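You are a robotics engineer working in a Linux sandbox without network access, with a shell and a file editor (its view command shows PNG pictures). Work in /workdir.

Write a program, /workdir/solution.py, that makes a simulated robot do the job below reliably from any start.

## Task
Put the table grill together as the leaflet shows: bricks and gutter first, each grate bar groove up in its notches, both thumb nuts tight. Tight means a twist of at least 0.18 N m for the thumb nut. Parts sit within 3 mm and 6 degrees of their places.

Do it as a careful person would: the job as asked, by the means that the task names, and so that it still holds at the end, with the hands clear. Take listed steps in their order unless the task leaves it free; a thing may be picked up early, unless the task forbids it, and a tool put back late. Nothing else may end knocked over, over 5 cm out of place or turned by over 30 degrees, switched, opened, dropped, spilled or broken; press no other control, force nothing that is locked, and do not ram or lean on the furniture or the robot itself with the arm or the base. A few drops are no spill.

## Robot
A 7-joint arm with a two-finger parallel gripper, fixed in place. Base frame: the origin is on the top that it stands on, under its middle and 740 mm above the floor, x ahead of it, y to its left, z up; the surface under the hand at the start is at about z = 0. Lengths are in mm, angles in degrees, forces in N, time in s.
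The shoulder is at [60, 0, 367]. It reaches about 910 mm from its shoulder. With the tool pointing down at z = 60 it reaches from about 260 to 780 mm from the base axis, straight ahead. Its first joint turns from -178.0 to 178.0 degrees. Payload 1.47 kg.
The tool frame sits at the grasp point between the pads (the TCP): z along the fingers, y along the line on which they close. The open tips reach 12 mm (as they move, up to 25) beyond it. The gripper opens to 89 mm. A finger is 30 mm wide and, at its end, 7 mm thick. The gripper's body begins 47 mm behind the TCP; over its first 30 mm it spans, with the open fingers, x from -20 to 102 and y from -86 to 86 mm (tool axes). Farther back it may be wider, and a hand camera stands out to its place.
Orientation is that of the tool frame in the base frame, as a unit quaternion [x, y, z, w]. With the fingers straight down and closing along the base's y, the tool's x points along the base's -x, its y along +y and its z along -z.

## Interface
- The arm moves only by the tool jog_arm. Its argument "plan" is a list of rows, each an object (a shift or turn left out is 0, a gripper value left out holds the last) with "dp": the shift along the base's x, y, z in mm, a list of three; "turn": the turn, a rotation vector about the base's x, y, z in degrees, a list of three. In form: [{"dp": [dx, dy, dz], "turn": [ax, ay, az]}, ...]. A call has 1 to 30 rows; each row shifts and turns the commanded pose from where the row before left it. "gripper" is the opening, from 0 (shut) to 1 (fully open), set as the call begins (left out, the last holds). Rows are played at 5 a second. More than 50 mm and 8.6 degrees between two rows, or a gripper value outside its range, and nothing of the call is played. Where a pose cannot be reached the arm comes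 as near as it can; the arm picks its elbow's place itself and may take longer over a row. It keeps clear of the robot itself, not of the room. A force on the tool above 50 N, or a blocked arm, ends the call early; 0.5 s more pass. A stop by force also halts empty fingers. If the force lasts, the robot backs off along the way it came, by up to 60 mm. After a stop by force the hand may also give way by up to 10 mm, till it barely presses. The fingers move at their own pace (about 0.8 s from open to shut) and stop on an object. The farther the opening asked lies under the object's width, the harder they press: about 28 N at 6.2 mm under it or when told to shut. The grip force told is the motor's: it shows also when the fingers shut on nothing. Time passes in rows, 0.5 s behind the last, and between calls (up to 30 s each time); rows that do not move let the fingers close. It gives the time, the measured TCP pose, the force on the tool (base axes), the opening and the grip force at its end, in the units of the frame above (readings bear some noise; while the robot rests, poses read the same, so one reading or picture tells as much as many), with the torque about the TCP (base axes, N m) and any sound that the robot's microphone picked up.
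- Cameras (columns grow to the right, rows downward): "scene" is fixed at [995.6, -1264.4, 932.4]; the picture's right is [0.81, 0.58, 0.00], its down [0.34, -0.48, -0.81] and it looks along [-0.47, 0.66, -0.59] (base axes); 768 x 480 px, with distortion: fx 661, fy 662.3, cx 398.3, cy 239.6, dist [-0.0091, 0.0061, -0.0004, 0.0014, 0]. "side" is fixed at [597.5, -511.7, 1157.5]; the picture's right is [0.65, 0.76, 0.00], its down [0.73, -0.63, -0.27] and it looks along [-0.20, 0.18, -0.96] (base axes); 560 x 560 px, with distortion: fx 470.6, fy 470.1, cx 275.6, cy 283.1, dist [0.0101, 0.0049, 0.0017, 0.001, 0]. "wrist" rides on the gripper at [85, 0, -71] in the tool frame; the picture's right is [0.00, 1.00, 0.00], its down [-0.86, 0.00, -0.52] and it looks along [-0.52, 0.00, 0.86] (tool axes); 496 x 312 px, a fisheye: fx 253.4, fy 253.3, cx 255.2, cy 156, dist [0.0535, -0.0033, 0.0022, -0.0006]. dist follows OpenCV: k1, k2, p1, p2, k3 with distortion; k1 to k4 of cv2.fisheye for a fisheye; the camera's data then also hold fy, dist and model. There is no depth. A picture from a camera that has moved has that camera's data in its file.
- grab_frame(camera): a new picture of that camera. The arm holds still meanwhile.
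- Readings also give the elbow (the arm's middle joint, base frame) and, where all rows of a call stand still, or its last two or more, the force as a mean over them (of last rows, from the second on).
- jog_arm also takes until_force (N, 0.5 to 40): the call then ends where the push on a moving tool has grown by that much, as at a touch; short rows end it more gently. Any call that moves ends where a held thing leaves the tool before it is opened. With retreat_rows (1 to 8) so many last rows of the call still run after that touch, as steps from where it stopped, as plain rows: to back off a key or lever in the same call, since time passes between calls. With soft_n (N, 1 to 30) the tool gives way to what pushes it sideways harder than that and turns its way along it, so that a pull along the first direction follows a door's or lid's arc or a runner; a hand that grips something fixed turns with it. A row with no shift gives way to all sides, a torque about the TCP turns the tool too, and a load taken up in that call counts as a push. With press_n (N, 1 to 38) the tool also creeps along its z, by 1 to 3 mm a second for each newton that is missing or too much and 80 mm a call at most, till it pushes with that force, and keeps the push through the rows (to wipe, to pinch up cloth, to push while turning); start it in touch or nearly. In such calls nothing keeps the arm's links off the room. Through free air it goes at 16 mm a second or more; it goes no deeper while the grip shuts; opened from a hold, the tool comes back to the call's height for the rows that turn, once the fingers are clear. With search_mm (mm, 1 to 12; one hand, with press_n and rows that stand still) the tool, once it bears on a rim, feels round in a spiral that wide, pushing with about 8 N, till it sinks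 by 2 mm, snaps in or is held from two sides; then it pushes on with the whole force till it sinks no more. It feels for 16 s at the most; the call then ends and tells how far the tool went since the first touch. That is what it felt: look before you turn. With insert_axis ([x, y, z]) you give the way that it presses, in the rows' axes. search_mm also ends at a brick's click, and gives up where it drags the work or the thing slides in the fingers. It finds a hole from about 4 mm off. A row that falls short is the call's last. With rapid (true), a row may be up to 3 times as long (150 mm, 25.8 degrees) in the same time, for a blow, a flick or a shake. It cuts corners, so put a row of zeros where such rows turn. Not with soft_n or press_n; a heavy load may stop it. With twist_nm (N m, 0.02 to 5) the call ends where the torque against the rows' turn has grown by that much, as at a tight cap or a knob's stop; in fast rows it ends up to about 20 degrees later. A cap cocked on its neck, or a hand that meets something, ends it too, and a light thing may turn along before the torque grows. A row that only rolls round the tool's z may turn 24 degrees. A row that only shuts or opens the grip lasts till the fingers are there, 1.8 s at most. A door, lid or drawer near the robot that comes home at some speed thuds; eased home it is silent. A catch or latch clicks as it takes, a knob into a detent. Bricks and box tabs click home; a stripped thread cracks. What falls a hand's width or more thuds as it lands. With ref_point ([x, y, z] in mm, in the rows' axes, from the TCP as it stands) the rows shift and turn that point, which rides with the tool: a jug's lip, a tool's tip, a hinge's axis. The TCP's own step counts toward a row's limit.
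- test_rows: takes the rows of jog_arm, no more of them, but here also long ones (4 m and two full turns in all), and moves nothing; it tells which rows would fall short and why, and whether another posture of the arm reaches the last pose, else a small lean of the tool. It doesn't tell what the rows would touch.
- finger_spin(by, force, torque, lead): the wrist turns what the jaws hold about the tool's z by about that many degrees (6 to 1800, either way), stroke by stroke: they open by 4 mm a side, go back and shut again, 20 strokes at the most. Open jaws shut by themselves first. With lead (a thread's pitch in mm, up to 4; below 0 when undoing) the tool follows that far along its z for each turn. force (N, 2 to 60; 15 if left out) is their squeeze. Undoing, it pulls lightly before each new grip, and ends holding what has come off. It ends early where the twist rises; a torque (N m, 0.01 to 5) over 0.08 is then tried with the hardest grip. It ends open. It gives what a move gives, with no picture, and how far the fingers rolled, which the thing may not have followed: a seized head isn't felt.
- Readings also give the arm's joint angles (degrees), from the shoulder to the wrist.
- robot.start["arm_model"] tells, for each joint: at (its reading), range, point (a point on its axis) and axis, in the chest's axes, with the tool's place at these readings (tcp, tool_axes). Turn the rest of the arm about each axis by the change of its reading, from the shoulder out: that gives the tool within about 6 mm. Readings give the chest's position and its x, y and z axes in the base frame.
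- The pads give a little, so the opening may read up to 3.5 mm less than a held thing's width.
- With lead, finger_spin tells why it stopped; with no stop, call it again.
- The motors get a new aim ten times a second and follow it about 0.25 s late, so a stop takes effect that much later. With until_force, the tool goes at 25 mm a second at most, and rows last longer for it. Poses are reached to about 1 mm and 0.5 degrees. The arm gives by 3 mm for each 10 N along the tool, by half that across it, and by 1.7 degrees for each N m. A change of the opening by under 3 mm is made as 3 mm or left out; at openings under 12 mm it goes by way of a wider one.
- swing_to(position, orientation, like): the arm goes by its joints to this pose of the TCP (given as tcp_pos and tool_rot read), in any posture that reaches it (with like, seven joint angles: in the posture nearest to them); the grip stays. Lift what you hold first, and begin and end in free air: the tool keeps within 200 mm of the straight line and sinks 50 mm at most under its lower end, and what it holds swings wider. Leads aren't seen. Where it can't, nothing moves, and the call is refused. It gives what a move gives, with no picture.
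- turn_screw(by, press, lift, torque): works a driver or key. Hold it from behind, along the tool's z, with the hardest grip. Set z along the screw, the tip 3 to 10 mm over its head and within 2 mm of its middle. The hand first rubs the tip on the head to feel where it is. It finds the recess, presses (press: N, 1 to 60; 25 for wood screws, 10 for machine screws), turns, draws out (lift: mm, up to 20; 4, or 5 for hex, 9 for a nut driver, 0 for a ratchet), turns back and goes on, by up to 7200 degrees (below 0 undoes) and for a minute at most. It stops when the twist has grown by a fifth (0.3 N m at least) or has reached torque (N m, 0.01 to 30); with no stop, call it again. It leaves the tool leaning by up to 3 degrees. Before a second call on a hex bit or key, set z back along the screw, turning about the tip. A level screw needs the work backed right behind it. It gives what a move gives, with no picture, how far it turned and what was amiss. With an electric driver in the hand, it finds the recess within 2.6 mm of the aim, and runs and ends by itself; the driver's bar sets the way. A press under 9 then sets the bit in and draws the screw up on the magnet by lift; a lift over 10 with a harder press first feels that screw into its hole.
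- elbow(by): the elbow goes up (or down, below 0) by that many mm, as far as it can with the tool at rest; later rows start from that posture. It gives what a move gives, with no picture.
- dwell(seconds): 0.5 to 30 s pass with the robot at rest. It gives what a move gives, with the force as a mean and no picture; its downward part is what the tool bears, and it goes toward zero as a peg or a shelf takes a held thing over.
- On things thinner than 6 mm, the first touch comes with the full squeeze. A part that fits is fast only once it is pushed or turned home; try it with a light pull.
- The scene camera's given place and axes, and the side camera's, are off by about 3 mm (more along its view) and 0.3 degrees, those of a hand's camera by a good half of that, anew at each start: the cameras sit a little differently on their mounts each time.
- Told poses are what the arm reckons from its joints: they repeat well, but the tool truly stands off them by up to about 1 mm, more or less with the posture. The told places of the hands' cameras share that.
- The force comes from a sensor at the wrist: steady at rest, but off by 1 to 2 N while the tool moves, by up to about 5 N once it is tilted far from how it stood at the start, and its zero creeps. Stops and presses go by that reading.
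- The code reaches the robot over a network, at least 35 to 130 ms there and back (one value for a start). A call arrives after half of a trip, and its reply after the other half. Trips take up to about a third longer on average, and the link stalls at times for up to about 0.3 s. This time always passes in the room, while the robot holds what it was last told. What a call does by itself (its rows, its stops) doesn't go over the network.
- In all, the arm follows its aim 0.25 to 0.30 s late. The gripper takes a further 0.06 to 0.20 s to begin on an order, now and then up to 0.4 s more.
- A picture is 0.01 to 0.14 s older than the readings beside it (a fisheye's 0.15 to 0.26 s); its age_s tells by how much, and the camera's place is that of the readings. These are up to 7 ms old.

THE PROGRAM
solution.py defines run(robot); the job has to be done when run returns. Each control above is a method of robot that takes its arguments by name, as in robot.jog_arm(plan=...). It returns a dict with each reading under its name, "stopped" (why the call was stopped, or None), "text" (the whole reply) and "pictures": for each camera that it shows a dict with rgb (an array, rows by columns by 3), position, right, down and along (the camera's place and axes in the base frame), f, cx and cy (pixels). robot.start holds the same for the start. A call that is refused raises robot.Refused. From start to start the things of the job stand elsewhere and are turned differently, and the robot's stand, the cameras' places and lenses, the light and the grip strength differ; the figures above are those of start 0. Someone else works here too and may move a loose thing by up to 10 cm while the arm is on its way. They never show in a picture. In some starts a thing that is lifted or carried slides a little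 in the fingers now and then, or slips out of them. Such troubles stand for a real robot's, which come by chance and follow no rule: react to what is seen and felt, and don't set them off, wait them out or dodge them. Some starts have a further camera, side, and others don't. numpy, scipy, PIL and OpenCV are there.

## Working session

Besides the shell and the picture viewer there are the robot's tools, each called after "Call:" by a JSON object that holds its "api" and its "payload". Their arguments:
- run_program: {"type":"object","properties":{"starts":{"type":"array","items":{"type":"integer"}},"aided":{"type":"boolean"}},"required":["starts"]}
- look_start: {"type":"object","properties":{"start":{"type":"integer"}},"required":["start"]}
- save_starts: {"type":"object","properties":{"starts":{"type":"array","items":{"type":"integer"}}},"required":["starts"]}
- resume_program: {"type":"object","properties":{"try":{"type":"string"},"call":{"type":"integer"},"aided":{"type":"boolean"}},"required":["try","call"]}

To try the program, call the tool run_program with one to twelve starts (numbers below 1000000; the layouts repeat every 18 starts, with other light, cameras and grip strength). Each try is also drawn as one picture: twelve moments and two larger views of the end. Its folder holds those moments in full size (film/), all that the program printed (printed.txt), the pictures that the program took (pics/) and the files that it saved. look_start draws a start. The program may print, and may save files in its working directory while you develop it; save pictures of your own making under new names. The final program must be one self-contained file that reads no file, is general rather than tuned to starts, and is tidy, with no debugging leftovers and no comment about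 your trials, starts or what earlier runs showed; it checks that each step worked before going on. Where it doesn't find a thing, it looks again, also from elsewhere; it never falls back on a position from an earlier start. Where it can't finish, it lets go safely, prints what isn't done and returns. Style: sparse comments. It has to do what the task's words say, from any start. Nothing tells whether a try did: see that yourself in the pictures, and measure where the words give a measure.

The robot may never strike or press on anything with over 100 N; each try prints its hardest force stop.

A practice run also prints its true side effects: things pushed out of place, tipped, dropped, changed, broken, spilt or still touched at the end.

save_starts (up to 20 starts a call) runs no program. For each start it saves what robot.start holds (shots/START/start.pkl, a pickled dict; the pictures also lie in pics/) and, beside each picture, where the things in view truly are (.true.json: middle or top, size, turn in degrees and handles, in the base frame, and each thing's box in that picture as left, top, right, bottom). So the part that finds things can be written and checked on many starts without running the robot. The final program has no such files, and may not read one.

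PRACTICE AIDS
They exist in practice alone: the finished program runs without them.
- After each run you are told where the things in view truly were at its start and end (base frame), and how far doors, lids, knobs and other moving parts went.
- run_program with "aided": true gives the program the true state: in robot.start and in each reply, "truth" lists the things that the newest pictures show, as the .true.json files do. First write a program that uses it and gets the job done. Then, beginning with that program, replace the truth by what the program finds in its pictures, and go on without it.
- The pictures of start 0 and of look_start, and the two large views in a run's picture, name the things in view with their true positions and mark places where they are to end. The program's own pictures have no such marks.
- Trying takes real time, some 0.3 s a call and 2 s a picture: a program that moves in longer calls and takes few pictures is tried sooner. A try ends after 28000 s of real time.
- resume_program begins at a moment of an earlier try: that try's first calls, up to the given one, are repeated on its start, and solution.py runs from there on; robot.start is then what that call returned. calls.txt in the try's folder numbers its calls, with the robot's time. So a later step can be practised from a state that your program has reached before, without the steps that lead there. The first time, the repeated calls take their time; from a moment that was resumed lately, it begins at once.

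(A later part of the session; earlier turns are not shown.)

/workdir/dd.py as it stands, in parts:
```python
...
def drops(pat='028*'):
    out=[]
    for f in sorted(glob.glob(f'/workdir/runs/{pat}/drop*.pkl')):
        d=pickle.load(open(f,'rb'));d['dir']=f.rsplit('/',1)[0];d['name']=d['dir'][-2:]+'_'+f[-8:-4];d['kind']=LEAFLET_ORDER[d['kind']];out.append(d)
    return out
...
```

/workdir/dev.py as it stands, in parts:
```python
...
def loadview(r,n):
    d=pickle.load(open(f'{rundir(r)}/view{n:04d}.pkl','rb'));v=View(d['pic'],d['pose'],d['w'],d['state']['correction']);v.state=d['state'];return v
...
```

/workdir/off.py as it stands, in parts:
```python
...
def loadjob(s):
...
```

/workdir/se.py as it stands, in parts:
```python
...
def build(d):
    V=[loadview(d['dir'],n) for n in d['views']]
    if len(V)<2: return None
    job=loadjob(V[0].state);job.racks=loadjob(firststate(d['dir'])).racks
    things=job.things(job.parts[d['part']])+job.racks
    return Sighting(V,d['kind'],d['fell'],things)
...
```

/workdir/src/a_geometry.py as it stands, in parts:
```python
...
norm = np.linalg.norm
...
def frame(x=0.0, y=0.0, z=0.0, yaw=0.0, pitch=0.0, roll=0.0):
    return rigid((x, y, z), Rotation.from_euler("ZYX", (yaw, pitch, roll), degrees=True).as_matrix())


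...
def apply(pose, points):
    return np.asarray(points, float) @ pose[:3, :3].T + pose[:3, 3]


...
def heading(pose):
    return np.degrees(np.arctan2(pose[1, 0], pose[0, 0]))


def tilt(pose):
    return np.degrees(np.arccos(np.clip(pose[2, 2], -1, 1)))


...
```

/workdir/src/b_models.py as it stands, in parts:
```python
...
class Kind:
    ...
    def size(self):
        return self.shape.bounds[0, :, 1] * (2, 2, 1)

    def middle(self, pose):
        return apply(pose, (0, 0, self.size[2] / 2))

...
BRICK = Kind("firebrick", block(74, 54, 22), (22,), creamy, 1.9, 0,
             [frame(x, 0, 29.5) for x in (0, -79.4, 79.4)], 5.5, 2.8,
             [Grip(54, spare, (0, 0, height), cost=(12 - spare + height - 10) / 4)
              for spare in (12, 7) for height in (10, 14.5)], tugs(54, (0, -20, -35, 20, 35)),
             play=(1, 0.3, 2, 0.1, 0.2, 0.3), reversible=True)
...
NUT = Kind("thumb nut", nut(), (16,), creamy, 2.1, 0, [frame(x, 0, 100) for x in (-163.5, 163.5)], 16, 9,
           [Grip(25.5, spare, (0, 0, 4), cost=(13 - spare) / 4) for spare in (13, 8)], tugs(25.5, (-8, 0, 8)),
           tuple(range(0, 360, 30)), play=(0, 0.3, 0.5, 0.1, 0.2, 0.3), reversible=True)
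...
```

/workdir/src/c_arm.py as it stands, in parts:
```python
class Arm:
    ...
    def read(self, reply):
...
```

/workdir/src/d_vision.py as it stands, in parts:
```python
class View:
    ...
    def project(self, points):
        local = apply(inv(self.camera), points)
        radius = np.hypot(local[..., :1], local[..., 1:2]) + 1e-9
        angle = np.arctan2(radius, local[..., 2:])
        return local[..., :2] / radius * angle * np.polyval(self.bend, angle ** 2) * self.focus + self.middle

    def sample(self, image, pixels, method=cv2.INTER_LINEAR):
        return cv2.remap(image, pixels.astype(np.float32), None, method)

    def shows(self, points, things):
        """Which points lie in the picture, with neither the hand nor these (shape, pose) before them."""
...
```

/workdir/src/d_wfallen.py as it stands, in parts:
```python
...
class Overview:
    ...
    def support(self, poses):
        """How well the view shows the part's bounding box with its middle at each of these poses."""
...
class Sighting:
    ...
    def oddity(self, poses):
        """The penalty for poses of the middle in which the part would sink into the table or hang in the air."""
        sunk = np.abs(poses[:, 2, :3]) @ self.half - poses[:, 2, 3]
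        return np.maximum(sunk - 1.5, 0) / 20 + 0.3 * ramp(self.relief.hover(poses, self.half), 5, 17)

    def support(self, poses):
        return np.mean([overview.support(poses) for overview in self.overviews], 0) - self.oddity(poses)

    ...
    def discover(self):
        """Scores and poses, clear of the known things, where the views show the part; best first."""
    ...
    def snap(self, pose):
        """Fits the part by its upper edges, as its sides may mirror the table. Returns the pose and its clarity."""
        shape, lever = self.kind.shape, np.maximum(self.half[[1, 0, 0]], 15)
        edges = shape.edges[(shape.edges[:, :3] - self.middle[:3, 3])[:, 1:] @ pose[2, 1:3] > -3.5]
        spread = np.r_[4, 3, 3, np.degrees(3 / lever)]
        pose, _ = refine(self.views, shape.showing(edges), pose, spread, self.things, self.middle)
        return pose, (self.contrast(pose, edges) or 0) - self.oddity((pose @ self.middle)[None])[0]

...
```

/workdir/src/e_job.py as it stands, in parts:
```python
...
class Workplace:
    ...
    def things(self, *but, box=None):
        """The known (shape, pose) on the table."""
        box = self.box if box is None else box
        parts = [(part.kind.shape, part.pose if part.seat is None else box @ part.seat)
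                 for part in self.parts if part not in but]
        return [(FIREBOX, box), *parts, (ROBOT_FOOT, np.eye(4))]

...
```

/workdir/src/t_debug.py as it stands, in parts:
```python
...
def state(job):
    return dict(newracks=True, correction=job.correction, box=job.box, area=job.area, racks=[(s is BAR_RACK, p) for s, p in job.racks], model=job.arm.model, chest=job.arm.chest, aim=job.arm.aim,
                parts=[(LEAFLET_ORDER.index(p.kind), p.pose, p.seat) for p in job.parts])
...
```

```bash
cd /workdir && sed -n 331,720p src/e_job.py; cat src/f_run.py
```

```text
        kind, options = part.kind, []
        for cost, grip, take in self.takes(part, kind.twins(part.pose), kind.tugs):
            before = take @ grip.pose @ frame(z=-35)
            if cost < np.inf and self.posture_above(before, kind, take) is not None:
                options.append((cost + self.room(before, grip.opening, part), grip, take @ grip.pose))
        for _, grip, tool in sorted(options, key=lambda option: option[0])[:2]:
            for length, bearing in itertools.product(range(20, 141, 20), range(0, 360, 30)):
                way = [shift(each, bearing) for each in range(10, length + 11, 10)]
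                if (self.inset(kind.shape, way[-1] @ part.pose) > -15
                        and all(self.is_free(part, step @ part.pose) for step in way[-2:])
                        and all(self.clearance(kind.shape, step @ part.pose, part) > 2
                                and self.clearance(hand(grip.opening), step @ tool, part) > 0 for step in way)):
                    return grip, tool, way[-1]
        return None

    def plan_shove(self, part):
        """The pose of the shut hand on top of a fallen part and the shift that gives room to grip it, if any."""
        def presses(way):
            tools = (part.pose @ lie @ frame(share * length, 0, height) for share in (0, -0.2, 0.2, -0.4, 0.4))
            for touch, yaw in itertools.product(tools, range(0, 360, 90)):
                tool = downward(*touch[:3, 3], heading(touch) + yaw) @ frame(z=-tips(0))
                if (all(self.room(step @ tool, 0, part, 1) < 20 for step in way)
                        and self.posture_above(tool, kind, part.pose) is not None):
                    yield tool

        kind, shape, options = part.kind, part.kind.shape, []
        lie, (length, _, height) = kind.topside(part.pose)
        grips = [grip for grip in kind.fetching_grips if grip.cost < 2 and tilt(inv(lie) @ grip.lie) < 1]
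        tightness = min(self.clearance(shape, raised(part.pose, 6), part), 0) - 1
        for bearing in range(0, 360, 30):
            way = [np.eye(4)]
            for reach in range(15, 76, 15):
                pose = shift(reach, bearing) @ part.pose
                if self.clearance(shape, raised(pose, 6), part) < tightness or self.inset(shape, pose) < -15:
                    break
                way = way + [shift(reach, bearing)]
                cost = min((self.room(pose @ grip.pose, grip.opening, part) for grip in grips), default=0)
                cost += sum(8 for _, miss in self.misses if norm(miss - way[-1]) < 15)
                options.append((min(cost, 60) + reach / 15 - 2 * min(self.headroom(part, pose), 0), way))
        for _, way in sorted(options, key=lambda option: option[0])[:10]:
            for tool in presses(way):
                return tool, way[-1]
        return None


class Handler(Planner):
    """Takes parts up and puts them down."""

    def draw_out(self, part, grip, tool, change):
        """Drags a part over the table."""
        arm, before = self.arm, tool @ frame(z=-35)
        high = self.above(before, part.kind, part.pose)
        arm.grip(grip.opening)
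        arm.swing(high)
        if arm.move(before, step=5, until_force=8) and arm.move(tool, step=3, until_force=5):
            arm.grip(0)
            arm.move(change @ raised(tool, 1), step=3, until_force=8)
            part.pose = frame(*(arm.pose - tool)[:2, 3]) @ part.pose
            arm.grip(grip.opening)
        arm.move(arm.aim @ frame(z=-35))
        arm.move(high)

    def shove(self, part, tool, change):
        """Slides a part along by pressing on its top with the shut fingers, in short strokes."""
        arm, count = self.arm, round(norm(change[:3, 3]) / 10)
        high, stroke = self.above(tool, part.kind, part.pose), frame(*change[:3, 3] / count)
        self.misses.append((part.kind.middle(part.pose), change))
        arm.grip(0)
        arm.swing(high)
        arm.move(raised(tool, 30), step=5, until_force=8)
        for _ in range(count):
            if self.touch_down(tool[2, 3] - 12) < 0:
                break
            arm.move_to_height(arm.aim[2, 3] - 3.5, step=1)
            if not arm.move(stroke @ arm.aim, step=2, until_force=10):
                break
            part.pose = stroke @ part.pose
            arm.move_to_height(arm.aim[2, 3] + 6)
        arm.move_to_height(arm.aim[2, 3] + 50, step=10)
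        arm.move(high)

    def is_still_there(self, part):
        """Looks at the part from close by. After a grasp has failed here, a doubtful look is passed."""
        kind, view, things = part.kind, self.look(), self.things(part)
        pose, share = refine([view], kind.shape, part.pose, (0.3, 0.3, 0, 0, 0, 0.2), things, credit=20)
        if kind is BAR and hollowness([view], kind, pose, things) < 0.4:
            return False
        return share > 0.4 and norm(difference(part.pose, pose)) < 3 or self.missed(kind, part.pose) > 0

    def line_up(self, part, grip):
        """Centres the fingers on a fallen part by a look from close by."""
        part.pose, _ = refine([self.look()], part.kind.shape, part.pose, (0, 2.5, 0, 0, 0, 1), self.things(part),
                              inv(grip.held))
        return self.arm.move(part.pose @ grip.pose @ frame(z=-30), step=3, until_force=5)

    def pick(self, part, grip):
        """Takes the part and lifts it to carrying height. False if the fingers didn't get it."""
        arm, tool, fallen = self.arm, part.pose @ grip.pose, grip.lie is not None
        high, near = self.above(tool, part.kind, part.pose), tool @ frame(z=-30) if fallen else raised(tool, 30)
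        taken = (arm.move(near, step=5, until_force=8)
                 and (self.line_up(part, grip) if fallen else self.is_still_there(part))
                 and (arm.move(tool := part.pose @ grip.pose, step=3, until_force=5)
                      or fallen and norm(difference(arm.pose, tool)[:3]) < 3))
        if taken:
            arm.grip(0)
            taken = abs(arm.width - grip.width) < (min(7, grip.width / 2) if fallen else 2)
        if taken:
            arm.holding = arm.width
            part.held = frame(*apply(inv(arm.pose), tool[:3, 3]) * (1, 0, 1)) @ grip.held
            if fallen:
                taken = all(arm.move(pose, step=5, until_force=9) for pose in (raised(tool, 40), high))
            else:
                taken = arm.move(raised(tool, 24), step=8)
            if not taken:
                arm.move(tool, step=3, until_force=9)
        if not taken:
            self.misses.append((part.kind.middle(part.pose), tool))
            arm.grip(grip.opening)
            if arm.aim[2, 3] < near[2, 3]:
                arm.move(near, step=5)
        arm.move(high)
        return taken

    def touch_down(self, level):
        """Lowers the tool toward this level until it bears. Returns how far above it that is."""
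        self.arm.move_to_height(level - 2, step=0.8, until_force=1.5)
        return self.arm.pose[2, 3] - level

    def lower(self, goal, entry, slack):
        """Feels the held part down to the goal, trying around where it catches. False if it stays caught."""
        arm, level = self.arm, goal[2, 3]
        arm.move(raised(goal, entry + 20))
        arm.move(raised(goal, entry + SAG + 3), step=2.5, until_force=2)
        centre, nudges, lowest = arm.aim, iter(NUDGES), np.inf
        while (height := self.touch_down(level)) > slack:
            arm.move_to_height(level + height + 3)
            if height < lowest - 2.5:
                centre, nudges, lowest = arm.aim, iter(NUDGES), height
                continue
            nudge = next(nudges, None)
            pivot = frame(*centre[:3, 3], heading(centre))
            aside = centre if nudge is None else pivot @ nudge @ inv(pivot) @ centre
            arm.move(raised(aside, arm.aim[2, 3] - centre[2, 3]), step=1, until_force=3)
            if nudge is None:
                return self.touch_down(level) < slack + SAG
        return True

    def rise(self, part):
        """Lifts the hand straight out and up to carrying height."""
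        arm, tool = self.arm, self.arm.aim
        high = self.above(tool, part.kind, tool @ part.held)
        if high[2, 3] > tool[2, 3] + 10:
            arm.move_to_height(min(high[2, 3], tool[2, 3] + part.kind.entry + 20), step=10)
            arm.move(high)

    def let_go(self, part, opening):
        self.arm.grip(opening)
        self.rise(part)

    def put_down(self, part, grip, pose):
        """Brings the held part to this pose on the table or in its rack."""
        arm, tool = self.arm, pose @ inv(part.held)
        arm.swing(self.above(tool, part.kind, pose))
        self.lower(tool, 15, 10)
        arm.move_to_height(tool[2, 3] - 4, step=0.8, until_force=3)
        part.pose = pose
        self.let_go(part, grip.release if grip.lie is None else grip.opening)

    @contextlib.contextmanager
    def putting_back(self, part, grip):
        """Returns the part to where it was if it is still held at the end."""
        home = part.pose
        try:
            yield
        finally:
            if self.arm.holding:
                self.rise(part)
                self.put_down(part, grip, home)

    def hover(self, part, plan):
        part.pose = plan.take
        self.arm.grip(plan.grip.opening)
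        self.arm.swing(self.above(plan.take @ plan.grip.pose, part.kind, plan.take))

    def transfer(self, part, plan):
        """Moves a fallen part to its goal on the table. False if the fingers didn't get it."""
        self.hover(part, plan)
        with self.putting_back(part, plan.grip):
            taken = self.pick(part, plan.grip)
            if taken:
                self.put_down(part, plan.grip, self.box @ plan.goal)
        return taken

    def find_in_hand(self, view, part):
        """Corrects where the part sits in the fingers, if it is of a kind that shows this."""
        part.pose = view.tool @ part.held
        if part.kind.play:
            part.pose, _ = refine([view], part.kind.shape, part.pose, part.kind.play, axes=inv(part.held))
            part.held = inv(view.tool) @ part.pose

    def insert(self, part, goal):
        """Sets the held part into its seat. False if it doesn't go in."""
        kind = part.kind
        view = self.look(self.above(self.box @ goal @ inv(part.held), kind, self.box @ goal))
        self.find_in_hand(view, part)
        box, share = self.fit_firebox(view, self.box, 0.5)
        if share < 0.55 or norm(difference(self.box, box)) > 1.5:
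            self.refind_firebox(part)
            box = self.box
            self.arm.swing(self.above(box @ goal @ inv(part.held), kind, box @ goal))
        return self.lower(box @ goal @ inv(part.held), kind.entry, kind.slack)

    def tighten(self):
        """Spins the held nut down its thread until the twist tells that it is tight."""
        arm, lowest, turned = self.arm, self.arm.pose[2, 3] - 6, 0
        arm.holding = None
        while turned < 4000:
            reply = arm.robot.finger_spin(by=900, torque=TWIST, lead=1)
            arm.read(reply)
            arm.aim, turned = arm.pose, turned + max(reply["fingers rolled"], 300)
            if "rose to the torque" in arm.stopped and turned > 1400:
                return
            arm.move_to_height(max(arm.pose[2, 3], lowest))
        raise Trouble("a thumb nut did not get tight")

    def withdraw(self):
        """Sets down whatever is still held and raises the hand clear."""
        arm = self.arm
        with contextlib.suppress(Trouble, arm.robot.Refused):
            if arm.holding:
                arm.move_to_height(0, step=3, until_force=3)
                arm.grip(arm.width + 10)
        with contextlib.suppress(arm.robot.Refused):
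            arm.move_to_height(max(arm.aim[2, 3], 250), step=15)

    def is_seated(self, part, goal):
        """Looks from where the hand has risen to, and if need be from nearer the firebox's middle."""
        kind, target = part.kind, self.box @ goal
        tool = self.vantage(self.arm.aim, kind, target)
        for share_of_way in (0, 0.3):
            view = self.look(frame(*share_of_way * (self.box[:2, 3] - apply(tool, CAMERA_PLACE)[:2])) @ tool)
            part.pose, share = refine([view], kind.shape, target, (1, 2, 0.5, 0.2, 0.2, 1), self.things(part),
                                      credit=20)
            if share > 0.4 and norm(difference(target, part.pose)[:3]) < 4:
                return True
        return False


class Job(Handler):
    """The leaflet's steps, and what to do when a part has fallen."""

    def carry(self, part, plan):
        """Takes the part to its seat and lets go of it there. False if it stays where it was."""
        with self.putting_back(part, plan.grip):
            if not self.pick(part, plan.grip) or not self.insert(part, plan.goal):
                return False
            if part.kind is NUT:
                self.tighten()
            self.let_go(part, plan.grip.release)
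        return True

    def fill(self, seat, part, plan):
        """Takes the part to the seat and checks it there. False if it has to be looked for."""
        if not self.carry(part, plan):
            return self.missed(part.kind, part.pose) < 2
        part.insertions += 1
        if part.kind is NUT or self.is_seated(part, plan.goal):
            part.seat = seat
        return part.seat is seat

    def is_settled(self, part):
        """Whether a fallen part stands upright where it can be taken the usual way, or has kept to its seat."""
        kind, middle = part.kind, part.kind.middle(part.pose)
        if abs(part.pose[2, 0]) > 0.06 or tilt(part.pose) > (22 if kind is BAR else 9):
            return False
        level = frame(*middle[:2], -kind.shape.bottom(np.eye(4)), heading(part.pose))
        seat = min(self.vacant(kind), key=lambda each: norm(kind.middle(self.box @ each) - middle))
        if norm(kind.middle(self.box @ seat) - middle) < 8:
            level[2, 3] = seat[2, 3]
            if part.insertions > 1:
                part.seat = seat
                return True
        elif kind.rescues or any(gap(kind.shape, level, *rack) < -1 for rack in self.racks):
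            level[2, 3] = kind.rest
        if (abs(kind.middle(level)[2] - middle[2]) > (7 if kind is BAR else 4) or self.missed(kind, level) > 1
                or not self.can_take(part, level, kind.grips)):
            return False
        part.pose = level
        return True

    def fetch(self, part, seat):
        """Takes a fallen part one step nearer to standing upright in a free place. False if no grip will do."""
        kind, flat, on_end = part.kind, np.eye(4), frame(pitch=90)
        upright, rolled = ([grip for grip in kind.fetching_grips if (tilt(grip.lie) < 1) == wanted] for wanted in (1, 0))
        laying, tipping = ([grip for grip in kind.tipping_grips if (tilt(grip.lie) < 1) == wanted] for wanted in (1, 0))
        if kind.rescues:
            if plan := self.plan_seating(part, seat, kind.rescues, 25):
                self.hover(part, plan)
                self.fill(seat, part, plan)
                return True
            plan = self.plan_transfer(part, rolled, flat, kind.rescues)
        elif not (plan := self.plan_transfer(part, upright + laying, flat, kind.grips)):
            if not (plan := self.plan_transfer(part, tipping, on_end, laying)):
                plan = self.plan_transfer(part, rolled, flat, tipping + laying)
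            elif self.transfer(part, plan):
                plan = self.plan_transfer(part, laying, flat, kind.grips)
            else:
                return True
        if plan:
            self.transfer(part, plan)
        return plan is not None

    def set_right(self, part, seat):
        """Fetches a fallen part, or shoves it if it is trapped, gives no hold or has been missed twice."""
        misses = self.missed(part.kind, part.pose)
        if misses % 3 == 2 or misses < 2 and self.headroom(part, part.pose) < -4 or not self.fetch(part, seat):
            if shove := self.plan_shove(part):
                self.shove(part, *shove)
            elif misses < 5:
                self.misses.append((part.kind.middle(part.pose), part.pose))
            else:
                raise Trouble(f"a {part.kind.name} has fallen where it cannot be taken up")

    def venture(self, step, part, seat):
        """What the step returns; False if the part slips or the empty hand finds no way."""
        try:
            return step(part, seat)
        except Lost:
            part.pose = self.arm.pose @ part.held
        except Barred:
            if self.arm.holding:
                raise
        return False

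    def retrieve(self, part, seat):
        """Finds a part that has fallen, and sees to it until it is seated or can be taken the usual way."""
        for _ in range(ATTEMPTS):
            if not self.locate(part):
                return self.parts.remove(part)
            if self.is_settled(part):
                return
            self.venture(self.set_right, part, seat)
            if part.seat is not None:
                return
        raise Trouble(f"a fallen {part.kind.name} could not be set right")

    def attempt(self, part, seat):
        """Goes for a loose part. False if it doesn't lie as it should."""
        kind = part.kind
        if kind.tugs and not self.is_free(part, part.pose) and (tug := self.plan_tug(part)):
            self.draw_out(part, *tug)
            return True
        plan = self.plan_seating(part, seat, kind.grips)
        if plan is None:
            return False
        self.arm.grip(plan.grip.opening)
        view = self.look(self.vantage(self.above(plan.take @ plan.grip.pose, kind, plan.take), kind, plan.take))
        found = (self.detect(view, kind, plan.take, 20, 8, self.things(part), 0.3)
                 or self.detect(view, kind, plan.take, 120, 90, self.things(part)))
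        if not found:
            return False
        part.pose = found[0]
        return norm(difference(plan.take, part.pose)) > 8 or self.fill(seat, part, plan)

    def install(self, kind):
        """Puts one more part of the kind in its place."""
        seat, part = self.vacant(kind)[0], None
        for _ in range(ATTEMPTS):
            if not self.loose(kind):
                self.survey(kind)
            if not self.loose(kind):
                raise Trouble(f"no {kind.name} was found")
            if part not in self.parts:
                part = max(self.loose(kind), key=lambda each: norm(each.pose[:2, 3]))
            if not self.venture(self.attempt, part, seat):
                self.retrieve(part, seat)
            if part.seat is not None:
                return
        raise Trouble(f"a {kind.name} could not be put in place")


def run(robot):
    job = Job(robot)
    try:
        job.prepare()
        for kind in LEAFLET_ORDER:
            while job.vacant(kind):
                job.install(kind)
    except (Trouble, robot.Refused) as trouble:
        print(f"Stopped: {trouble}.")
    job.withdraw()
    undone = [f"{len(job.vacant(kind))} x {kind.name}" for kind in LEAFLET_ORDER if job.vacant(kind)]
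    print("Not in place: " + ", ".join(undone) if undone else "The grill is put together.")
```

```bash
cd /workdir && cat src/t_debug.py mk.sh mkf.sh
```

```text
import pickle, time, os, traceback
np.set_printoptions(precision=2, suppress=True, linewidth=200)
LOG = open('log.txt', 'w'); VIEWS = []; NCALL = [0]; T0 = time.time()
def log(*a): print(*a, file=LOG, flush=True)
def v6(p): return to_vector(p)
KNOWN = ("joints allow a turn about the tool's z of", 'stopped', 'text', 't', 'tcp_pos', 'tool_rot', 'ft_force', 'mean force', 'wrist_torque', 'gripper_width', 'gripper_force', 'joint angles', 'elbow', 'chest position', 'chest axes', 'pictures', 'truth')
class Proxy:
    def __init__(s, r): s.r = r; s.start = r.start; s.Refused = r.Refused; s._g = 0
    def __getattr__(s, n):
        def call(**k):
            NCALL[0] += 1
            try: r = getattr(s.r, n)(**k)
            except s.Refused as e: log('REFUSED', NCALL[0], n, np.round(k.get('position', 0)), np.round(k.get('like', 0)), e); raise
            if n != 'grab_frame':
                if n == 'finger_spin': log('    TEXT', r['stopped'])
                o = {a: b for a, b in k.items() if a not in ('plan', 'like', 'orientation', 'position')}
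                log(f"    #{NCALL[0]} t={r.get('t')} {n} {len(k.get('plan', ()))} {o} p={r['tcp_pos']} w={r['gripper_width']}/{r['gripper_force']} F={r['ft_force']} M={r['wrist_torque']}" + (f" J={np.round(r['joint angles']).astype(int)}" if n == 'swing_to' else ''), (r['stopped'] or '')[:70],
                    *[f'{a}={b}' for a, b in r.items() if a not in KNOWN and 'stopped' not in a])
            s.last = r; s.grip = r.get('gripper_force', getattr(s, '_g', 0)); s._g = s.grip
            return r
        return call
def spy(owner, name, fmt):
    f = owner[name] if isinstance(owner, dict) else getattr(owner, name)
    def g(*a, **k):
        r = f(*a, **k)
        try: fmt(r, *a, **k)
        except Exception: log(traceback.format_exc())
        return r
    if isinstance(owner, dict): owner[name] = g
    else: setattr(owner, name, g)
def state(job):
    return dict(newracks=True, correction=job.correction, box=job.box, area=job.area, racks=[(s is BAR_RACK, p) for s, p in job.racks], model=job.arm.model, chest=job.arm.chest, aim=job.arm.aim,
                parts=[(LEAFLET_ORDER.index(p.kind), p.pose, p.seat) for p in job.parts])
def on_look(view, job, *a):
    view.n = NCALL[0]
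    pickle.dump(dict(pic=job.arm.robot.last['pictures']['wrist'], pose=job.arm.pose, w=job.arm.width, state=state(job), truth=job.arm.robot.last.get('truth')), open(f'view{NCALL[0]:04d}.pkl', 'wb'))
    log(f'  LOOK {NCALL[0]}', 'aim error', difference(job.arm.aim, job.arm.pose))
    for t in job.arm.robot.last.get('truth') or ():
        c = apply(inv(job.arm.pose), t['centre'])
        if norm(c) < 85 and job.arm.robot.grip > 5: log('  TRUE in hand', t['name'], c, 'yaw %.0f' % ((t['yaw'] - heading(job.arm.pose) + 45) % 90 - 45), 'tilt', t['tilt'])
spy(Job, 'look', on_look)
def shape_name(s): return next((k.name for k in LEAFLET_ORDER if k.shape is s), 'box')
def on_refine(r, views, shape, pose, spread, things=(), axes=np.eye(4), credit=0):
    if len(views) > 1: return
    log(f'  refine {shape_name(shape)} share {r[1]:.2f} change', v6(inv(pose @ axes) @ r[0] @ axes), 'at', r[0][:3, 3], '%.2f' % heading(r[0]))
    pickle.dump((views[0].n, shape_name(shape), pose, r[0]), open('fits.pkl', 'ab'))
spy(globals(), 'refine', on_refine)
spy(globals(), 'slide', lambda r, view, shape, pose, *a: log('  slide %.2f' % (inv(pose) @ r)[0, 3]))
spy(globals(), 'search', lambda r, view, shape, *a: log('  search', shape_name(shape), np.array([x[0] for x in r])))
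spy(Job, 'plan', lambda r, job, part, grips, *a, **k: log(f'  plan {part.kind.name}', r and f'grip {grips.index(r.grip)} take psi %.0f give psi %.0f' % (heading(r.take @ r.grip.pose), heading(job.box @ r.goal @ r.grip.pose))))
spy(Job, 'refind_firebox', lambda r, job, part: log('  REFIND'))
_lower = Job.lower
def lower(job, goal, entry, slack):
    arm = job.arm; mv = arm.move; tries = []
    def move(pose, step=30.0, **o):
        r = mv(pose, step, **o)
        if o.get('until_force') == 1.5:
            d = difference(goal, arm.pose); R = job.box[:3, :3].T
            tries.append(1); log('  TRY uvz', R @ d[:3], 'rot', R @ d[3:], 'F', R @ arm.force, 'M', R @ arm.torque)
        return r
    arm.move = move
    try: r = _lower(job, goal, entry, slack)
    finally: del arm.move
    log('  LOWER', r, len(tries))
    if r and FEEL and entry in (12, 22, 35) and arm.holding:
        home = arm.aim; arm.move(raised(home, 4)); mid = arm.aim; out = []
        for axis in (0, 1):
            e = job.box[:3, axis]; ends = []
            for sign in (1, -1):
                arm.move(frame(*e * 3.5 * sign) @ mid, step=0.5, until_force=1.5)
                ends.append(difference(goal, arm.pose)[:3] @ e); arm.move(mid)
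            out += ['uv'[axis], np.array(ends), 'mid %.2f' % np.mean(ends)]
        log('  WINDOW', entry, *out); arm.move(home, step=1)
    return r
Job.lower = lower
spy(Job, 'pick', lambda r, job, part, grip: log('  HELD', r))
spy(Job, 'find_in_hand', lambda r, job, view, part: log('  INHAND', part.kind.name, '0 lifted'))
spy(Job, 'is_still_there', lambda r, job, part: log('  THERE', part.kind.name, r))
spy(Job, 'draw_out', lambda r, job, part, *a: log('DRAWN', part.kind.name))
spy(Job, 'put_down', lambda r, *a: log('PUT BACK'))
spy(Job, 'is_seated', lambda r, *a: log('  SEATED', r))
_prepare = Job.prepare
def prepare(job):
    _prepare(job)
Job.prepare = prepare
FEEL = False; EXTRA = []
def on_install(r, job, kind):
    log(f'DONE {kind.name} call {NCALL[0]} real {time.time() - T0:.0f}')
    pickle.dump(state(job), open(f'state{NCALL[0]:04d}.pkl', 'wb'))
spy(Job, 'install', on_install)
spy(Job, 'prepare', lambda r, job: (log('PREPARED call', NCALL[0], v6(job.correction), [job.missing(k) for k in LEAFLET_ORDER]), pickle.dump(state(job), open(f'state{NCALL[0]:04d}.pkl', 'wb'))))
def restore(robot, path):
    s = pickle.load(open(path, 'rb')); robot.start = dict(robot.start, arm_model=s['model']); robot.start['chest position'] = s['chest']
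    NCALL[0] = int(path[-8:-4]); job = Job(robot); job.arm.aim = s['aim']
    job.correction, job.box, job.area, job.racks = s['correction'], s['box'], s['area'], [(BAR_RACK if k else RAIL_RACK, p) for k, p in s['racks']]
    if not s.get('newracks'): job.racks = [(r, frame(*np.mean(P, 0)[:2, 3], 0, heading(P[0]))) for r in (RAIL_RACK, BAR_RACK) if (P := [p for a, p in job.racks[:11] if a is r and (r is RAIL_RACK or p[1, 3] < -400)])]
    job.arm.keep_out = FIREPLACE + job.box[:3, 3:]
    job.parts = [Part(LEAFLET_ORDER[k], p, None if q is None else min(LEAFLET_ORDER[k].seats, key=lambda x: norm(x - q))) for k, p, q in s['parts']]
    return job
def desc(kind, p): return f'{kind.middle(p).round(1)} h {heading(p):.0f} tilt {tilt(p):.0f} y_z {p[2, 1]:.2f}'
def true_near(job, kind, p):
    T = [t for t in job.arm.robot.last.get('truth') or () if kind.name.split()[-1] in t['name']]
    t = min(T, key=lambda t: norm(np.array(t['centre']) - kind.middle(p)), default=None)
    return t and (t['centre'], t['yaw'], t['tilt'])
_around = Job.look_around
def around(job, kind, pose):
    views = _around(job, kind, pose); job.seen = [v.n for v in views]; return views
Job.look_around = around
_sight = Job.sight
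def sight(job, part):
    guess = part.pose; r = _sight(job, part)
    log('SIGHT', part.kind.name, r, job.seen, desc(part.kind, part.pose), 'true', true_near(job, part.kind, part.pose))
    pickle.dump(dict(kind=LEAFLET_ORDER.index(part.kind), fell=guess, found=r and part.pose, views=job.seen, truth=job.arm.robot.last.get('truth'), part=job.parts.index(part), label=LABEL[0]), open(f'drop{NCALL[0]:04d}.pkl', 'wb'))
    return r
Job.sight = sight; LABEL = [None]
spy(Sighting, 'discover', lambda r, *a: log('  discover', np.array([x[0] for x in r])))
spy(Sighting, 'settle', lambda r, *a: log('  settle %.2f' % r[1]))
spy(Job, 'shove', lambda r, job, part, tool, change: log('SHOVE', part.kind.name, tool[:3, 3], change[:2, 3]))
spy(Job, 'is_settled', lambda r, job, part: log('SETTLED', r, part.seat is not None))
spy(Job, 'transfer', lambda r, job, part, plan: log('TRANSFER', r, desc(part.kind, job.box @ plan.goal)))
_retrieve = Job.retrieve
CURRENT = [None]
def retrieve(job, part, seat):
    CURRENT[0] = part
    log('FELL', NCALL[0], part.kind.name, 'from', part.pose[:3, 3].round()); pickle.dump(dict(state(job), fallen=job.parts.index(part)), open(f'state{NCALL[0]:04d}.pkl', 'wb'))
    _retrieve(job, part, seat)
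Job.retrieve = retrieve
_insert = Job.insert
def insert(job, part, goal):
    """Lets the held part fall somewhere on its way, if the test asks for it."""
    key = (part.kind.name, len(job.vacant(part.kind)))
    if not DROPS or key in DROPPED or RNG[0].random() > DROPS.get(part.kind, 0):
        DROPPED.add(key); return _insert(job, part, goal)
    DROPPED.add(key); arm, rng = job.arm, RNG[0]
    end = job.above(job.box @ goal @ inv(part.held), part.kind, job.box @ goal)
    j0, j1, f = arm.posture(arm.aim), arm.posture(end), np.clip(rng.uniform(-0.3, 1.1), 0, 1)
    arm.swing(arm.forward(j0 + f * (j1 - j0))[0]); arm.holding = None
    arm.wait(5, gripper=min(1, (arm.width + 30) / 88)); log('FORCED', part.kind.name, 'f %.2f' % f)
    raise Lost('forced')
Job.insert = insert; DROPS = None; DROPPED = set(); RNG = [None]
def rolltest(job, kind):
    """Lays a part on the bench in each roll, and looks at it."""
    part = max(job.loose(kind), key=lambda each: norm(each.pose[:2, 3]))
    LABEL[0] = part.pose; ok = job.sight(part); LABEL[0] = None
    part.pose = frame(*kind.middle(part.pose)[:2], kind.rest, heading(part.pose))
    plan = job.plan_transfer(part, [g for g in kind.fetching_grips if tilt(g.lie) < 1], np.eye(4), kind.tipping_grips)
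    if not plan or not job.transfer(part, plan): log('ROLLTEST no fetch'); return
    for angle in (90, 180, -90, 0):
        now = [g for g in kind.tipping_grips if tilt(part.pose @ g.lie) < 25]
        then = [g for g in kind.tipping_grips if tilt(frame(roll=angle) @ g.lie) < 1]
        plan = job.plan_transfer(part, now, frame(pitch=90), then)
        if not plan or not job.transfer(part, plan): log('ROLLTEST failed'); return
        plan = job.plan_transfer(part, then, np.eye(4), kind.tipping_grips)
        if not plan or not job.transfer(part, plan): log('ROLLTEST failed'); return
        LABEL[0] = want = part.pose; job.sight(part); LABEL[0] = None
        log('ROLL', kind.name, angle, 'error', difference(want @ frame(z=kind.size[2] / 2), part.pose @ frame(z=kind.size[2] / 2)))
        part.pose = min((kind.rolled(part.pose @ frame(yaw=y), a) for a in (0, 90, 180, 270) for y in (0, 180)), key=lambda p: norm(difference(want, p)[3:]))
    job.is_settled(part)
ROLLS = ()
def run(robot):
    robot = Proxy(robot); RNG[0] = np.random.default_rng(int(robot.start['pictures']['wrist']['rgb'].sum()) if 'wrist' in robot.start['pictures'] else 0)
    try:
        if RESUME:
            job = restore(robot, RESUME); fallen = pickle.load(open(RESUME, 'rb')).get('fallen')
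            if fallen is not None:
                part = job.parts[fallen]; DROPPED.add((part.kind.name, len(job.vacant(part.kind)))); job.retrieve(part, job.vacant(part.kind)[0])
        else: job = Job(robot); job.prepare()
        for kind in LEAFLET_ORDER[:UPTO]:
            if kind in ROLLS: rolltest(job, kind)
            while job.vacant(kind):
                try: job.install(kind)
                except Trouble as e:
                    if not DROPS or kind is RAIL or job.arm.holding or 'stopped' in str(e): raise
                    log(f'DONE {kind.name} GAVEUP {NCALL[0]} Trouble: {e}'); job.look(); robot.grab_frame(camera='scene')
                    if CURRENT[0] in job.parts: job.parts.remove(CURRENT[0]); job.racks.append((kind.shape, CURRENT[0].pose))
                    job.parts.append(Part(kind, np.eye(4), job.vacant(kind)[0]))
        for kind in LEAFLET_ORDER[UPTO:]:
            if kind in ROLLS: rolltest(job, kind)
    except Exception:
        log(traceback.format_exc()); print(traceback.format_exc()[-100:]); robot.grab_frame(camera='scene')
    job.withdraw(); print([len(job.vacant(k)) for k in LEAFLET_ORDER])
#!/bin/bash
# mk.sh upto [resume state]
cd /workdir; cat src/[a-g]_*.py src/t_debug.py > solution.py; echo "UPTO=$1; RESUME='$2'; $3" >> solution.py; python -c "import ast;ast.parse(open('solution.py').read())"
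#!/bin/bash
cd /workdir; cat src/[a-g]_*.py > solution.py; python -c "import ast;ast.parse(open('solution.py').read())"; wc solution.py
```

```bash
cd /workdir && cat off.py vw.py dr.py se.py fp.py; rm -f v/a.png; python vw.py 038_51:184; ls runs | tail -8
```

```text
exec(open('/workdir/dev.py').read().split("if __name__")[0])
def loadjob(s):
    if isinstance(s,str): s=pickle.load(open(s,'rb'))
    job=Job.__new__(Job);arm=job.arm=Arm.__new__(Arm);arm.model,arm.chest=s['model'],s['chest'];arm.aim=arm.pose=s['aim'];arm.barred=[];arm.keep_out=None;arm.joints=arm.posture(s['aim']);job.misses=[]
    job.correction, job.box, job.area = s['correction'], s['box'], s['area']
    job.parts = [Part(LEAFLET_ORDER[k], p, None if q is None else min(LEAFLET_ORDER[k].seats, key=lambda x: norm(x - q))) for k, p, q in s['parts']]
    if s.get('newracks'): job.racks=[(BAR_RACK if k else RAIL_RACK,p) for k,p in s['racks']]
    else:
        R=[r if isinstance(r,tuple) else (False,r) for r in s['racks']]
        if not any(k for k,_ in R): R+=[(True,p.pose) for p in job.loose(BAR)]
        R=R[:11];job.racks=[]
        for shape,k in ((RAIL_RACK,False),(BAR_RACK,True)):
            P=[p for a,p in R if a==k]
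            if P: job.racks.append((shape,frame(*np.mean(P,0)[:2,3],0,heading(P[0]))))
    arm.keep_out=FIREPLACE+job.box[:3,3:]
    return job
def firststate(d): return sorted(glob.glob(d+'/state*.pkl'))[0]
"""vw.py run:call ... : the whole views of sightings with the found pose"""
exec(open('/workdir/off.py').read())
ims=[]
for a in sys.argv[1:]:
    r,n=a.split(':');r=r.replace('_','_start');d=pickle.load(open(f'runs/{r}/drop{int(n):04d}.pkl','rb'));kind=LEAFLET_ORDER[d['kind']]
    row=[draw(loadview(r,k),[(kind.shape,d['found'])] if d['found'] is not False else [],1) for k in d['views']]
    ims+=row+[0*row[0]]*(3-len(row))
sheet(ims,3)
"""one line per fall"""
import sys,re,glob
tot=[0,0]
for d in sorted(sum((glob.glob(f'/workdir/runs/{p}*') for p in sys.argv[1].split(',')),[])):
    cur=None;out=[];err=''
    for l in open(d+'/log.txt'):
        if l.startswith('FORCED'): f=l.split()[-1]; cur=(cur or '')+f' <F{f}>'
        elif 'left the tool' in l: cur=(cur or '')+' <slip>'
        if l.startswith('FELL'): cur=(cur or '')+f' {l.split()[1]}:'+l.split(' from')[0].split()[-1]
        if cur is None: continue
        if l.startswith('SIGHT'):
            m=re.search(r'(True|False) \[.*?\] \[(.*?)\] h (\S+) tilt (\S+) y_z (\S+) true (.*)',l)
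            p=[float(x) for x in m.group(2).split()];t=eval(m.group(6))
            bad=t and sum((a-b)**2 for a,b in zip(p,t[0]))>64
            cur+=' s' if m.group(1)=='False' else f' S({p[0]:.0f},{p[1]:.0f},{p[2]:.0f},t{m.group(4)})'+('?' if bad else '') if 'S(' not in cur.split('T')[-1] or bad else ' S'
        if l.startswith('TRANSFER'): cur+=' T' if 'True' in l else ' t'
        if l.startswith('DRAWN') or l.startswith('SHOVE'): cur+=' D'
        if l.startswith('  LOWER False'): cur+=' L!'
        if l.startswith('  SEATED False'): cur+=' NS'
        if l.startswith('REFUSED'): cur+=' REF'
        if 'leant' in l: cur+=' LEANT'
        if l.startswith('DONE'):
            ok='GAVEUP' not in l;tot[ok]+=1
            out.append(('  ok ' if ok else '  XX ')+re.sub(r'( s){3,}',lambda m:f' s*{len(m.group(0))//2}',cur)+('' if ok else ' '+l.split('Trouble:')[1].strip()[-22:]));cur=None
        if 'Trouble:' in l or 'Error' in l: err=l.strip()[-70:]
    if cur: out.append('  XX '+re.sub(r'( s){3,}',lambda m:f' s*{len(m.group(0))//2}',cur)+' END '+err);tot[0]+=1
    print(d.split('/')[-1]);print('\n'.join(o[:260] for o in out if len(sys.argv)<3 or 'XX' in o or '?' in o))
print('failed, ok',tot)
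"""se.py PATS [kindfilter]: re-run sightings offline"""
import os,sys
os.environ['OMP_NUM_THREADS']=os.environ['OPENBLAS_NUM_THREADS']='1'
exec(open('/workdir/dd.py').read().split("if __name__")[0]); cv2.setNumThreads(1)
def truthof(d,p):
    kind=d['kind'];T=[t for t in d['truth'] or () if kind.name.split()[-1] in t['name']]
    return min(T,key=lambda t:norm(np.array(t['centre'])-kind.middle(p)),default=None)
def build(d):
    V=[loadview(d['dir'],n) for n in d['views']]
    if len(V)<2: return None
    job=loadjob(V[0].state);job.racks=loadjob(firststate(d['dir'])).racks
    things=job.things(job.parts[d['part']])+job.racks
    return Sighting(V,d['kind'],d['fell'],things)
def one(d):
    t0=time.time();S=build(d);kind=d['kind'];key=d['dir'].split('/')[-1].replace('start','')+':'+d['name'][3:].lstrip('0')
    if S is None: return key,None,key+' few views'
    F=S.discover()
    if not F: return key,None,f'{key} {kind.name[-6:]} none'
    p,c=S.settle([p for _,p in F[:2]]);t=truthof(d,p);m=kind.middle(p)
    e=t and norm(np.array(t['centre'])-m);old=d['found']
    s=f"{key} {kind.name[-6:]} {F[0][0]:.2f}+{c:.2f} {m.round().astype(int)} t{tilt(p):.0f} ov{S.overlap(p):.0f}"+(f" e{e:.0f}/t{t['tilt']}" if t else '')+(' old none' if old is False else f" old d{norm(kind.middle(old)-m):.0f} t{tilt(old):.0f}")+f' {time.time()-t0:.0f}s'
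    return key,(p if F[0][0]+c>1.05 else None),s
if __name__=='__main__':
    import multiprocessing as mp
    D=[];seen=set()
    for pat in sys.argv[1].split(','):
        for d in drops(pat+'*'):
            if len(sys.argv)>2 and not any(k in d['kind'].name for k in sys.argv[2].split(',')): continue
            k=(d['dir'],d['kind'].name,tuple((d['fell'][:3,3]/12).round()))
            if k not in seen: seen.add(k);D.append(d)
    R=mp.Pool(2).map(one,D,1);pickle.dump({k:p for k,p,_ in R},open('/workdir/se.pkl','wb'))
    open('/workdir/se.txt','w').write('\n'.join(s for _,_,s in R)+'\n');print(len(R))
"""fp.py run:call ... : offline set_right on a stored sighting"""
import os
os.environ['OMP_NUM_THREADS']=os.environ['OPENBLAS_NUM_THREADS']='1'
exec(open('/workdir/off.py').read())
def one(a):
    r,n=a.split(':');r=r.replace('_','_start');d=pickle.load(open(f'runs/{r}/drop{int(n):04d}.pkl','rb'));kind=LEAFLET_ORDER[d['kind']]
    job=loadjob(loadview(r,d['views'][0]).state);job.racks=loadjob(firststate('runs/'+r)).racks;part=job.parts[d['part']];part.pose=d['found'];out=[]
    B=inv(job.box);t0=time.time()
    def transfer(part,plan):
        tool=plan.take@plan.grip.pose;out.append(f'T cost {plan.grip.cost:.1f} room {job.room(tool,plan.grip.opening,part):.1f} lean {180-tilt(tool):.0f} -> t{tilt(plan.goal):.0f}');part.pose=job.box@plan.goal;return True
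    job.transfer=transfer;job.hover=lambda *a:None;job.fill=lambda s,p,plan:out.append(f'FILL {kind.rescues.index(plan.grip)}')
    job.shove=lambda part,tool,ch:out.append(f'SHOVE at {apply(B,tool[:3,3]).round()} by {(B[:3,:3]@ch[:3,3]).round()}')
    s=f'{a} {kind.name[-5:]} {apply(B,kind.middle(part.pose)).round()} t{tilt(part.pose):.0f} head {job.headroom(part,part.pose):.0f} '
    try:
        if job.is_settled(part): out.append('settled')
        else: job.set_right(part,job.vacant(kind)[0])
    except Trouble as e: out.append(str(e))
    return s+'; '.join(out)+f' {time.time()-t0:.0f}s'
from multiprocessing import Pool
with Pool(2) as p: print(*p.map(one,sys.argv[1:],1),sep='\n')
036_start46
037_start42
038_start48
038_start49
038_start50
038_start51
038_start52
038_start53
```

View /workdir/v/a.png

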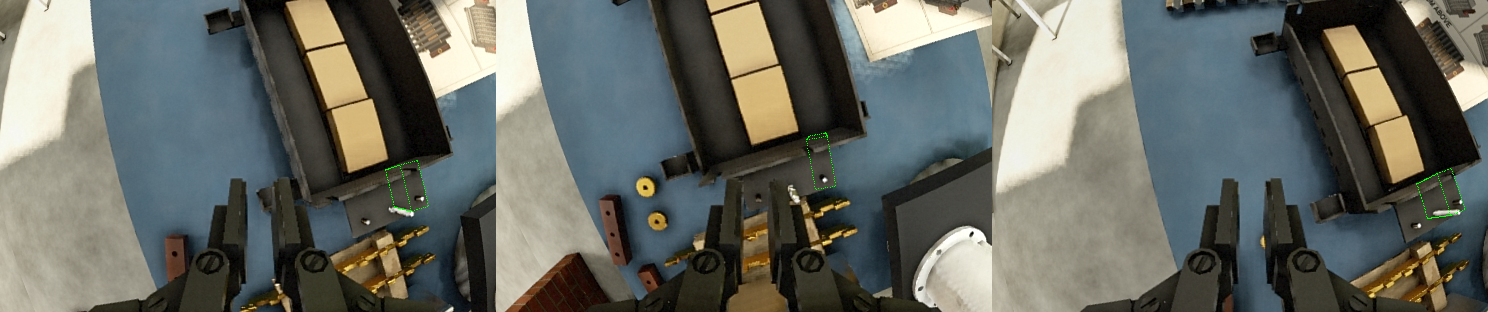

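```bash
cd /workdir && cat dd.py | head -30; cat > t.py <<'E'
exec(open('/workdir/se.py').read().split("if __name__=='__main__':\n    import mul")[0])
for d in drops('038_start51*'):
    if d['name'][-3:]!='184': continue
    S=build(d);kind=d['kind'];print('fell',d['fell'][:3,3],heading(d['fell']))
    job=loadjob(loadview(d['dir'],d['views'][0]).state)
    print([(p.kind.name[-5:],p.seat is not None and p.seat[0,3]) for p in job.parts if p.kind is BRICK], d['part'])
    print([t for t in d['truth'] if 'brick' in t['name']])
    S.overlap0=S.overlap;S.overlap=lambda p:0
    for s,p in S.discover(): print('%.2f'%s,kind.middle(p).round(),'t%.0f h%.0f'%(tilt(p),heading(p)),'ov %.1f'%S.overlap0(p))
    p=frame(236,-270,33,heading(job.box)+8)
    print(S.support((p@S.middle)[None]),S.oddity((p@S.middle)[None]),[o.support((p@S.middle)[None]) for o in S.overviews])
    q,c=S.snap(p);print(kind.middle(q),tilt(q),c,S.support((q@S.middle)[None]),S.oddity((q@S.middle)[None]))
E
python t.py
```

```text
exec(open('/workdir/off.py').read())
def drops(pat='028*'):
    out=[]
    for f in sorted(glob.glob(f'/workdir/runs/{pat}/drop*.pkl')):
        d=pickle.load(open(f,'rb'));d['dir']=f.rsplit('/',1)[0];d['name']=d['dir'][-2:]+'_'+f[-8:-4];d['kind']=LEAFLET_ORDER[d['kind']];out.append(d)
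    return out
if __name__=='__main__':
    D=drops()
    for i,d in enumerate(D):
        T=[t for t in d['truth'] or () if d['kind'].name.split()[-1] in t['name']]
        T.sort(key=lambda t:norm(np.array(t['centre'][:2])-d['fell'][:2,3]))
        print(i,d['name'],d['kind'].name,d['fell'][:3,3].round(),round(heading(d['fell'])),d['views'],[(t['centre'],t['size'],t['yaw'],t.get('tilt')) for t in T[:1]])
    print(D[0]['truth'][0])
fell [ 248.44 -274.13  158.19] -86.02778682002932
[('brick', np.float64(-79.4)), ('brick', np.float64(0.0)), ('brick', False)] 2
[{'name': 'firebrick', 'centre': [234.0, -346.0, 40.0], 'size': [74.0, 54.0, 22.0], 'yaw': 89.0, 'tilt': 0, 'foot_top_z': [29.0, 51.0]}, {'name': 'firebrick', 'centre': [232.0, -423.0, 40.0], 'size': [74.0, 54.0, 22.0], 'yaw': 89.0, 'tilt': 0, 'foot_top_z': [29.0, 51.0]}, {'name': 'firebrick', 'centre': [236.0, -270.0, 44.0], 'size': [74.0, 54.0, 22.0], 'yaw': 88.0, 'tilt': 7, 'foot_top_z': [29.0, 59.0]}]
0.67 [ 195. -194.   47.] t71 h-27 ov 7.6
0.67 [ 190. -191.   41.] t73 h144 ov 3.2
0.64 [ 199. -193.   55.] t107 h-36 ov 7.4
0.64 [ 200. -196.   62.] t110 h157 ov 10.8
0.60 [ 204. -209.   46.] t98 h165 ov 5.6
0.60 [ 226. -196.   52.] t86 h150 ov 1.5
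0.58 [ 208. -193.   43.] t80 h43 ov 4.5
0.58 [ 208. -193.   42.] t100 h43 ov 3.5
0.57 [ 232. -197.   56.] t91 h148 ov 2.7
0.57 [ 219. -200.   85.] t48 h172 ov 10.7
[0.26] [0.] [array([0.36], dtype=float32), array([0.12], dtype=float32), array([0.29], dtype=float32)]
[ 235.69 -270.85   43.18] 7.386079355511758 0.9390315521975637 [0.41] [0.]
```

```bash
cd /workdir && cp -r src src_old038 && cat sv.py | head -40; cat > t.py <<'E'
exec(open('/workdir/off.py').read())
# brightness of bricks / nuts vs firebox in the gamma image, over many starts
out=[]
for d in sorted(glob.glob('runs/03[0248]*'))+sorted(glob.glob('runs/025*')):
    fs=sorted(glob.glob(d+'/view*.pkl'))
    vals={}
    for f in fs[4:60:2]:
        n=int(f[-8:-4]);v=loadview(d.split('/')[-1],n)
        if v.state['box'] is None or not v.state['parts']: continue
        job=loadjob(v.state) if v.state['area'] is not None else None
        if job is None: continue
        for p in job.parts:
            if p.kind in (BRICK,NUT):
                pose=p.pose if p.seat is None else job.box@p.seat
                pts=apply(pose,[(8,0,p.kind.size[2]),(-8,0,p.kind.size[2])]);ok=v.shows(pts,job.things(p))
                if ok.all() and norm(pts[0]-v.tool[:3,3])>80: vals.setdefault((p.kind.name[-3:],p.seat is not None),[]).append(v.sample(v.image,v.project(pts)[None])[0].mean(0))
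        pts=apply(job.box,[(150,20,76),(-150,20,76),(50,55,29.5)]);ok=v.shows(pts,job.things())
        if ok.any(): vals.setdefault(('box',0),[]).extend(v.sample(v.image,v.project(pts[ok])[None])[0])
    print(d[5:],*[f"{k[0]}{int(k[1])} {np.percentile(np.array(x)[:,0],[15,85]).round().astype(int)}" for k,x in sorted(vals.items())])
E
python t.py
```

```text
"""re-run the survey offline on stored views; list ghosts and which look found what"""
import os,sys
os.environ['OMP_NUM_THREADS']=os.environ['OPENBLAS_NUM_THREADS']='1'
exec(open('/workdir/off.py').read()); cv2.setNumThreads(1)
def one(d):
    s=firststate(d); job=loadjob(s); last=int(s[-8:-4]);out=[]
    ns=[n for n in range(15,last+1,3) if os.path.exists(f'{d}/view{n:04d}.pkl')]
    D={n:pickle.load(open(f'{d}/view{n:04d}.pkl','rb')) for n in ns};T=[t for n in ns for t in D[n]['truth'] or ()]
    counts=[len(D[n]['state']['parts']) for n in ns]+[len(job.parts)]
    for i,p in enumerate(job.parts):
        n=ns[max(k for k in range(len(ns)) if counts[k]<=i)]
        e=min([norm(p.kind.middle(p.pose)[:2]-t['centre'][:2]) for t in T if p.kind.name.split()[-1] in t['name']],default=0)
        if e>6 or n>27: out.append(f'{p.kind.name[-6:]}@{n}'+(f' e{e:.0f} {p.pose[:2,3].round()}' if e>6 else ''))
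    return f"{d[-11:]} looks {len(ns)} missing {19-len(job.parts)} {out}" if out or len(job.parts)<19 else None
ds=[d for p in sys.argv[1].split(',') for d in sorted(glob.glob(f'/workdir/runs/{p}*')) if glob.glob(d+'/state*.pkl') and os.path.exists(d+'/view0012.pkl')]
print(len(ds));print(*filter(None,map(one,ds)),sep='\n')
030_start22 box0 [ 60 117] ick0 [222 248] ick1 [203 244] nut0 [126 231]
030_start23 box0 [ 61 163] ick0 [183 250] ick1 [202 248] nut0 [114 238]
030_start29 box0 [50 81] ick0 [161 214] ick1 [160 211] nut0 [ 87 199]
030_start31 box0 [ 42 103] ick0 [209 240] ick1 [132 187] nut0 [ 80 229]
030_start33 box0 [ 51 124] ick0 [213 248] ick1 [190 223] nut0 [ 89 182]
030_start36 box0 [ 46 114] ick0 [202 243] ick1 [172 224] nut0 [103 239]
030_start40 box0 [46 68] ick0 [ 97 190] ick1 [165 185] nut0 [ 76 201]
030_start41 box0 [ 58 139] ick0 [141 254] ick1 [215 254] nut0 [119 238]
032_start42
032_start43
034_start44 box0 [ 47 114] ick0 [179 239] ick1 [218 238] nut0 [ 93 238]
034_start45 box0 [70 85] ick0 [160 226] nut0 [212 220]
034_start46 box0 [ 48 115] ick0 [152 254] ick1 [215 254] nut0 [ 75 198]
034_start47 box0 [ 61 107] ick0 [210 236] ick1 [219 231] nut0 [136 210]
038_start48 box0 [ 78 124] ick0 [163 255] ick1 [254 255] nut0 [129 255]
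038_start49 box0 [70 92] ick0 [141 253] ick1 [231 251] nut0 [108 249]
038_start50 box0 [53 97] ick0 [225 243] ick1 [219 236] nut0 [149 252]
038_start51 box0 [29 77] ick0 [ 48 208] ick1 [195 216] nut0 [ 98 216]
038_start52 box0 [38 82] ick0 [207 242] ick1 [199 235] nut0 [115 236]
038_start53 box0 [42 75] ick0 [136 202] ick1 [190 208] nut0 [ 94 208]
025_start30 box0 [ 40 191] ick0 [160 244] ick1 [222 244] nut0 [103 248]
025_start31 box0 [ 38 142] ick0 [195 231] ick1 [130 193] nut0 [ 80 231]
025_start32 box0 [46 87] ick0 [175 244] ick1 [208 235] nut0 [111 250]
025_start33 box0 [31 94] ick0 [191 240] ick1 [210 230] nut0 [ 79 243]
025_start34 box0 [ 43 128] ick0 [169 235] ick1 [175 221] nut0 [115 237]
025_start35 box0 [38 91] ick0 [149 213] ick1 [147 210] nut0 [ 67 186]
025_start36 box0 [61 61] ick0 [205 231] ick1 [214 220] nut0 [ 77 176]
025_start37 box0 [ 54 110] ick0 [169 255] ick1 [242 255] nut0 [128 255]
025_start38 box0 [36 89] ick0 [221 235] ick1 [156 216] nut0 [ 84 171]
025_start39 box0 [44 44] ick0 [170 207] ick1 [185 191] nut0 [103 167]
025_start40 box0 [39 99] ick0 [169 180] ick1 [127 187] nut0 [ 59 144]
025_start41 box0 [ 62 131] ick0 [233 255] ick1 [206 254] nut0 [121 255]
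```

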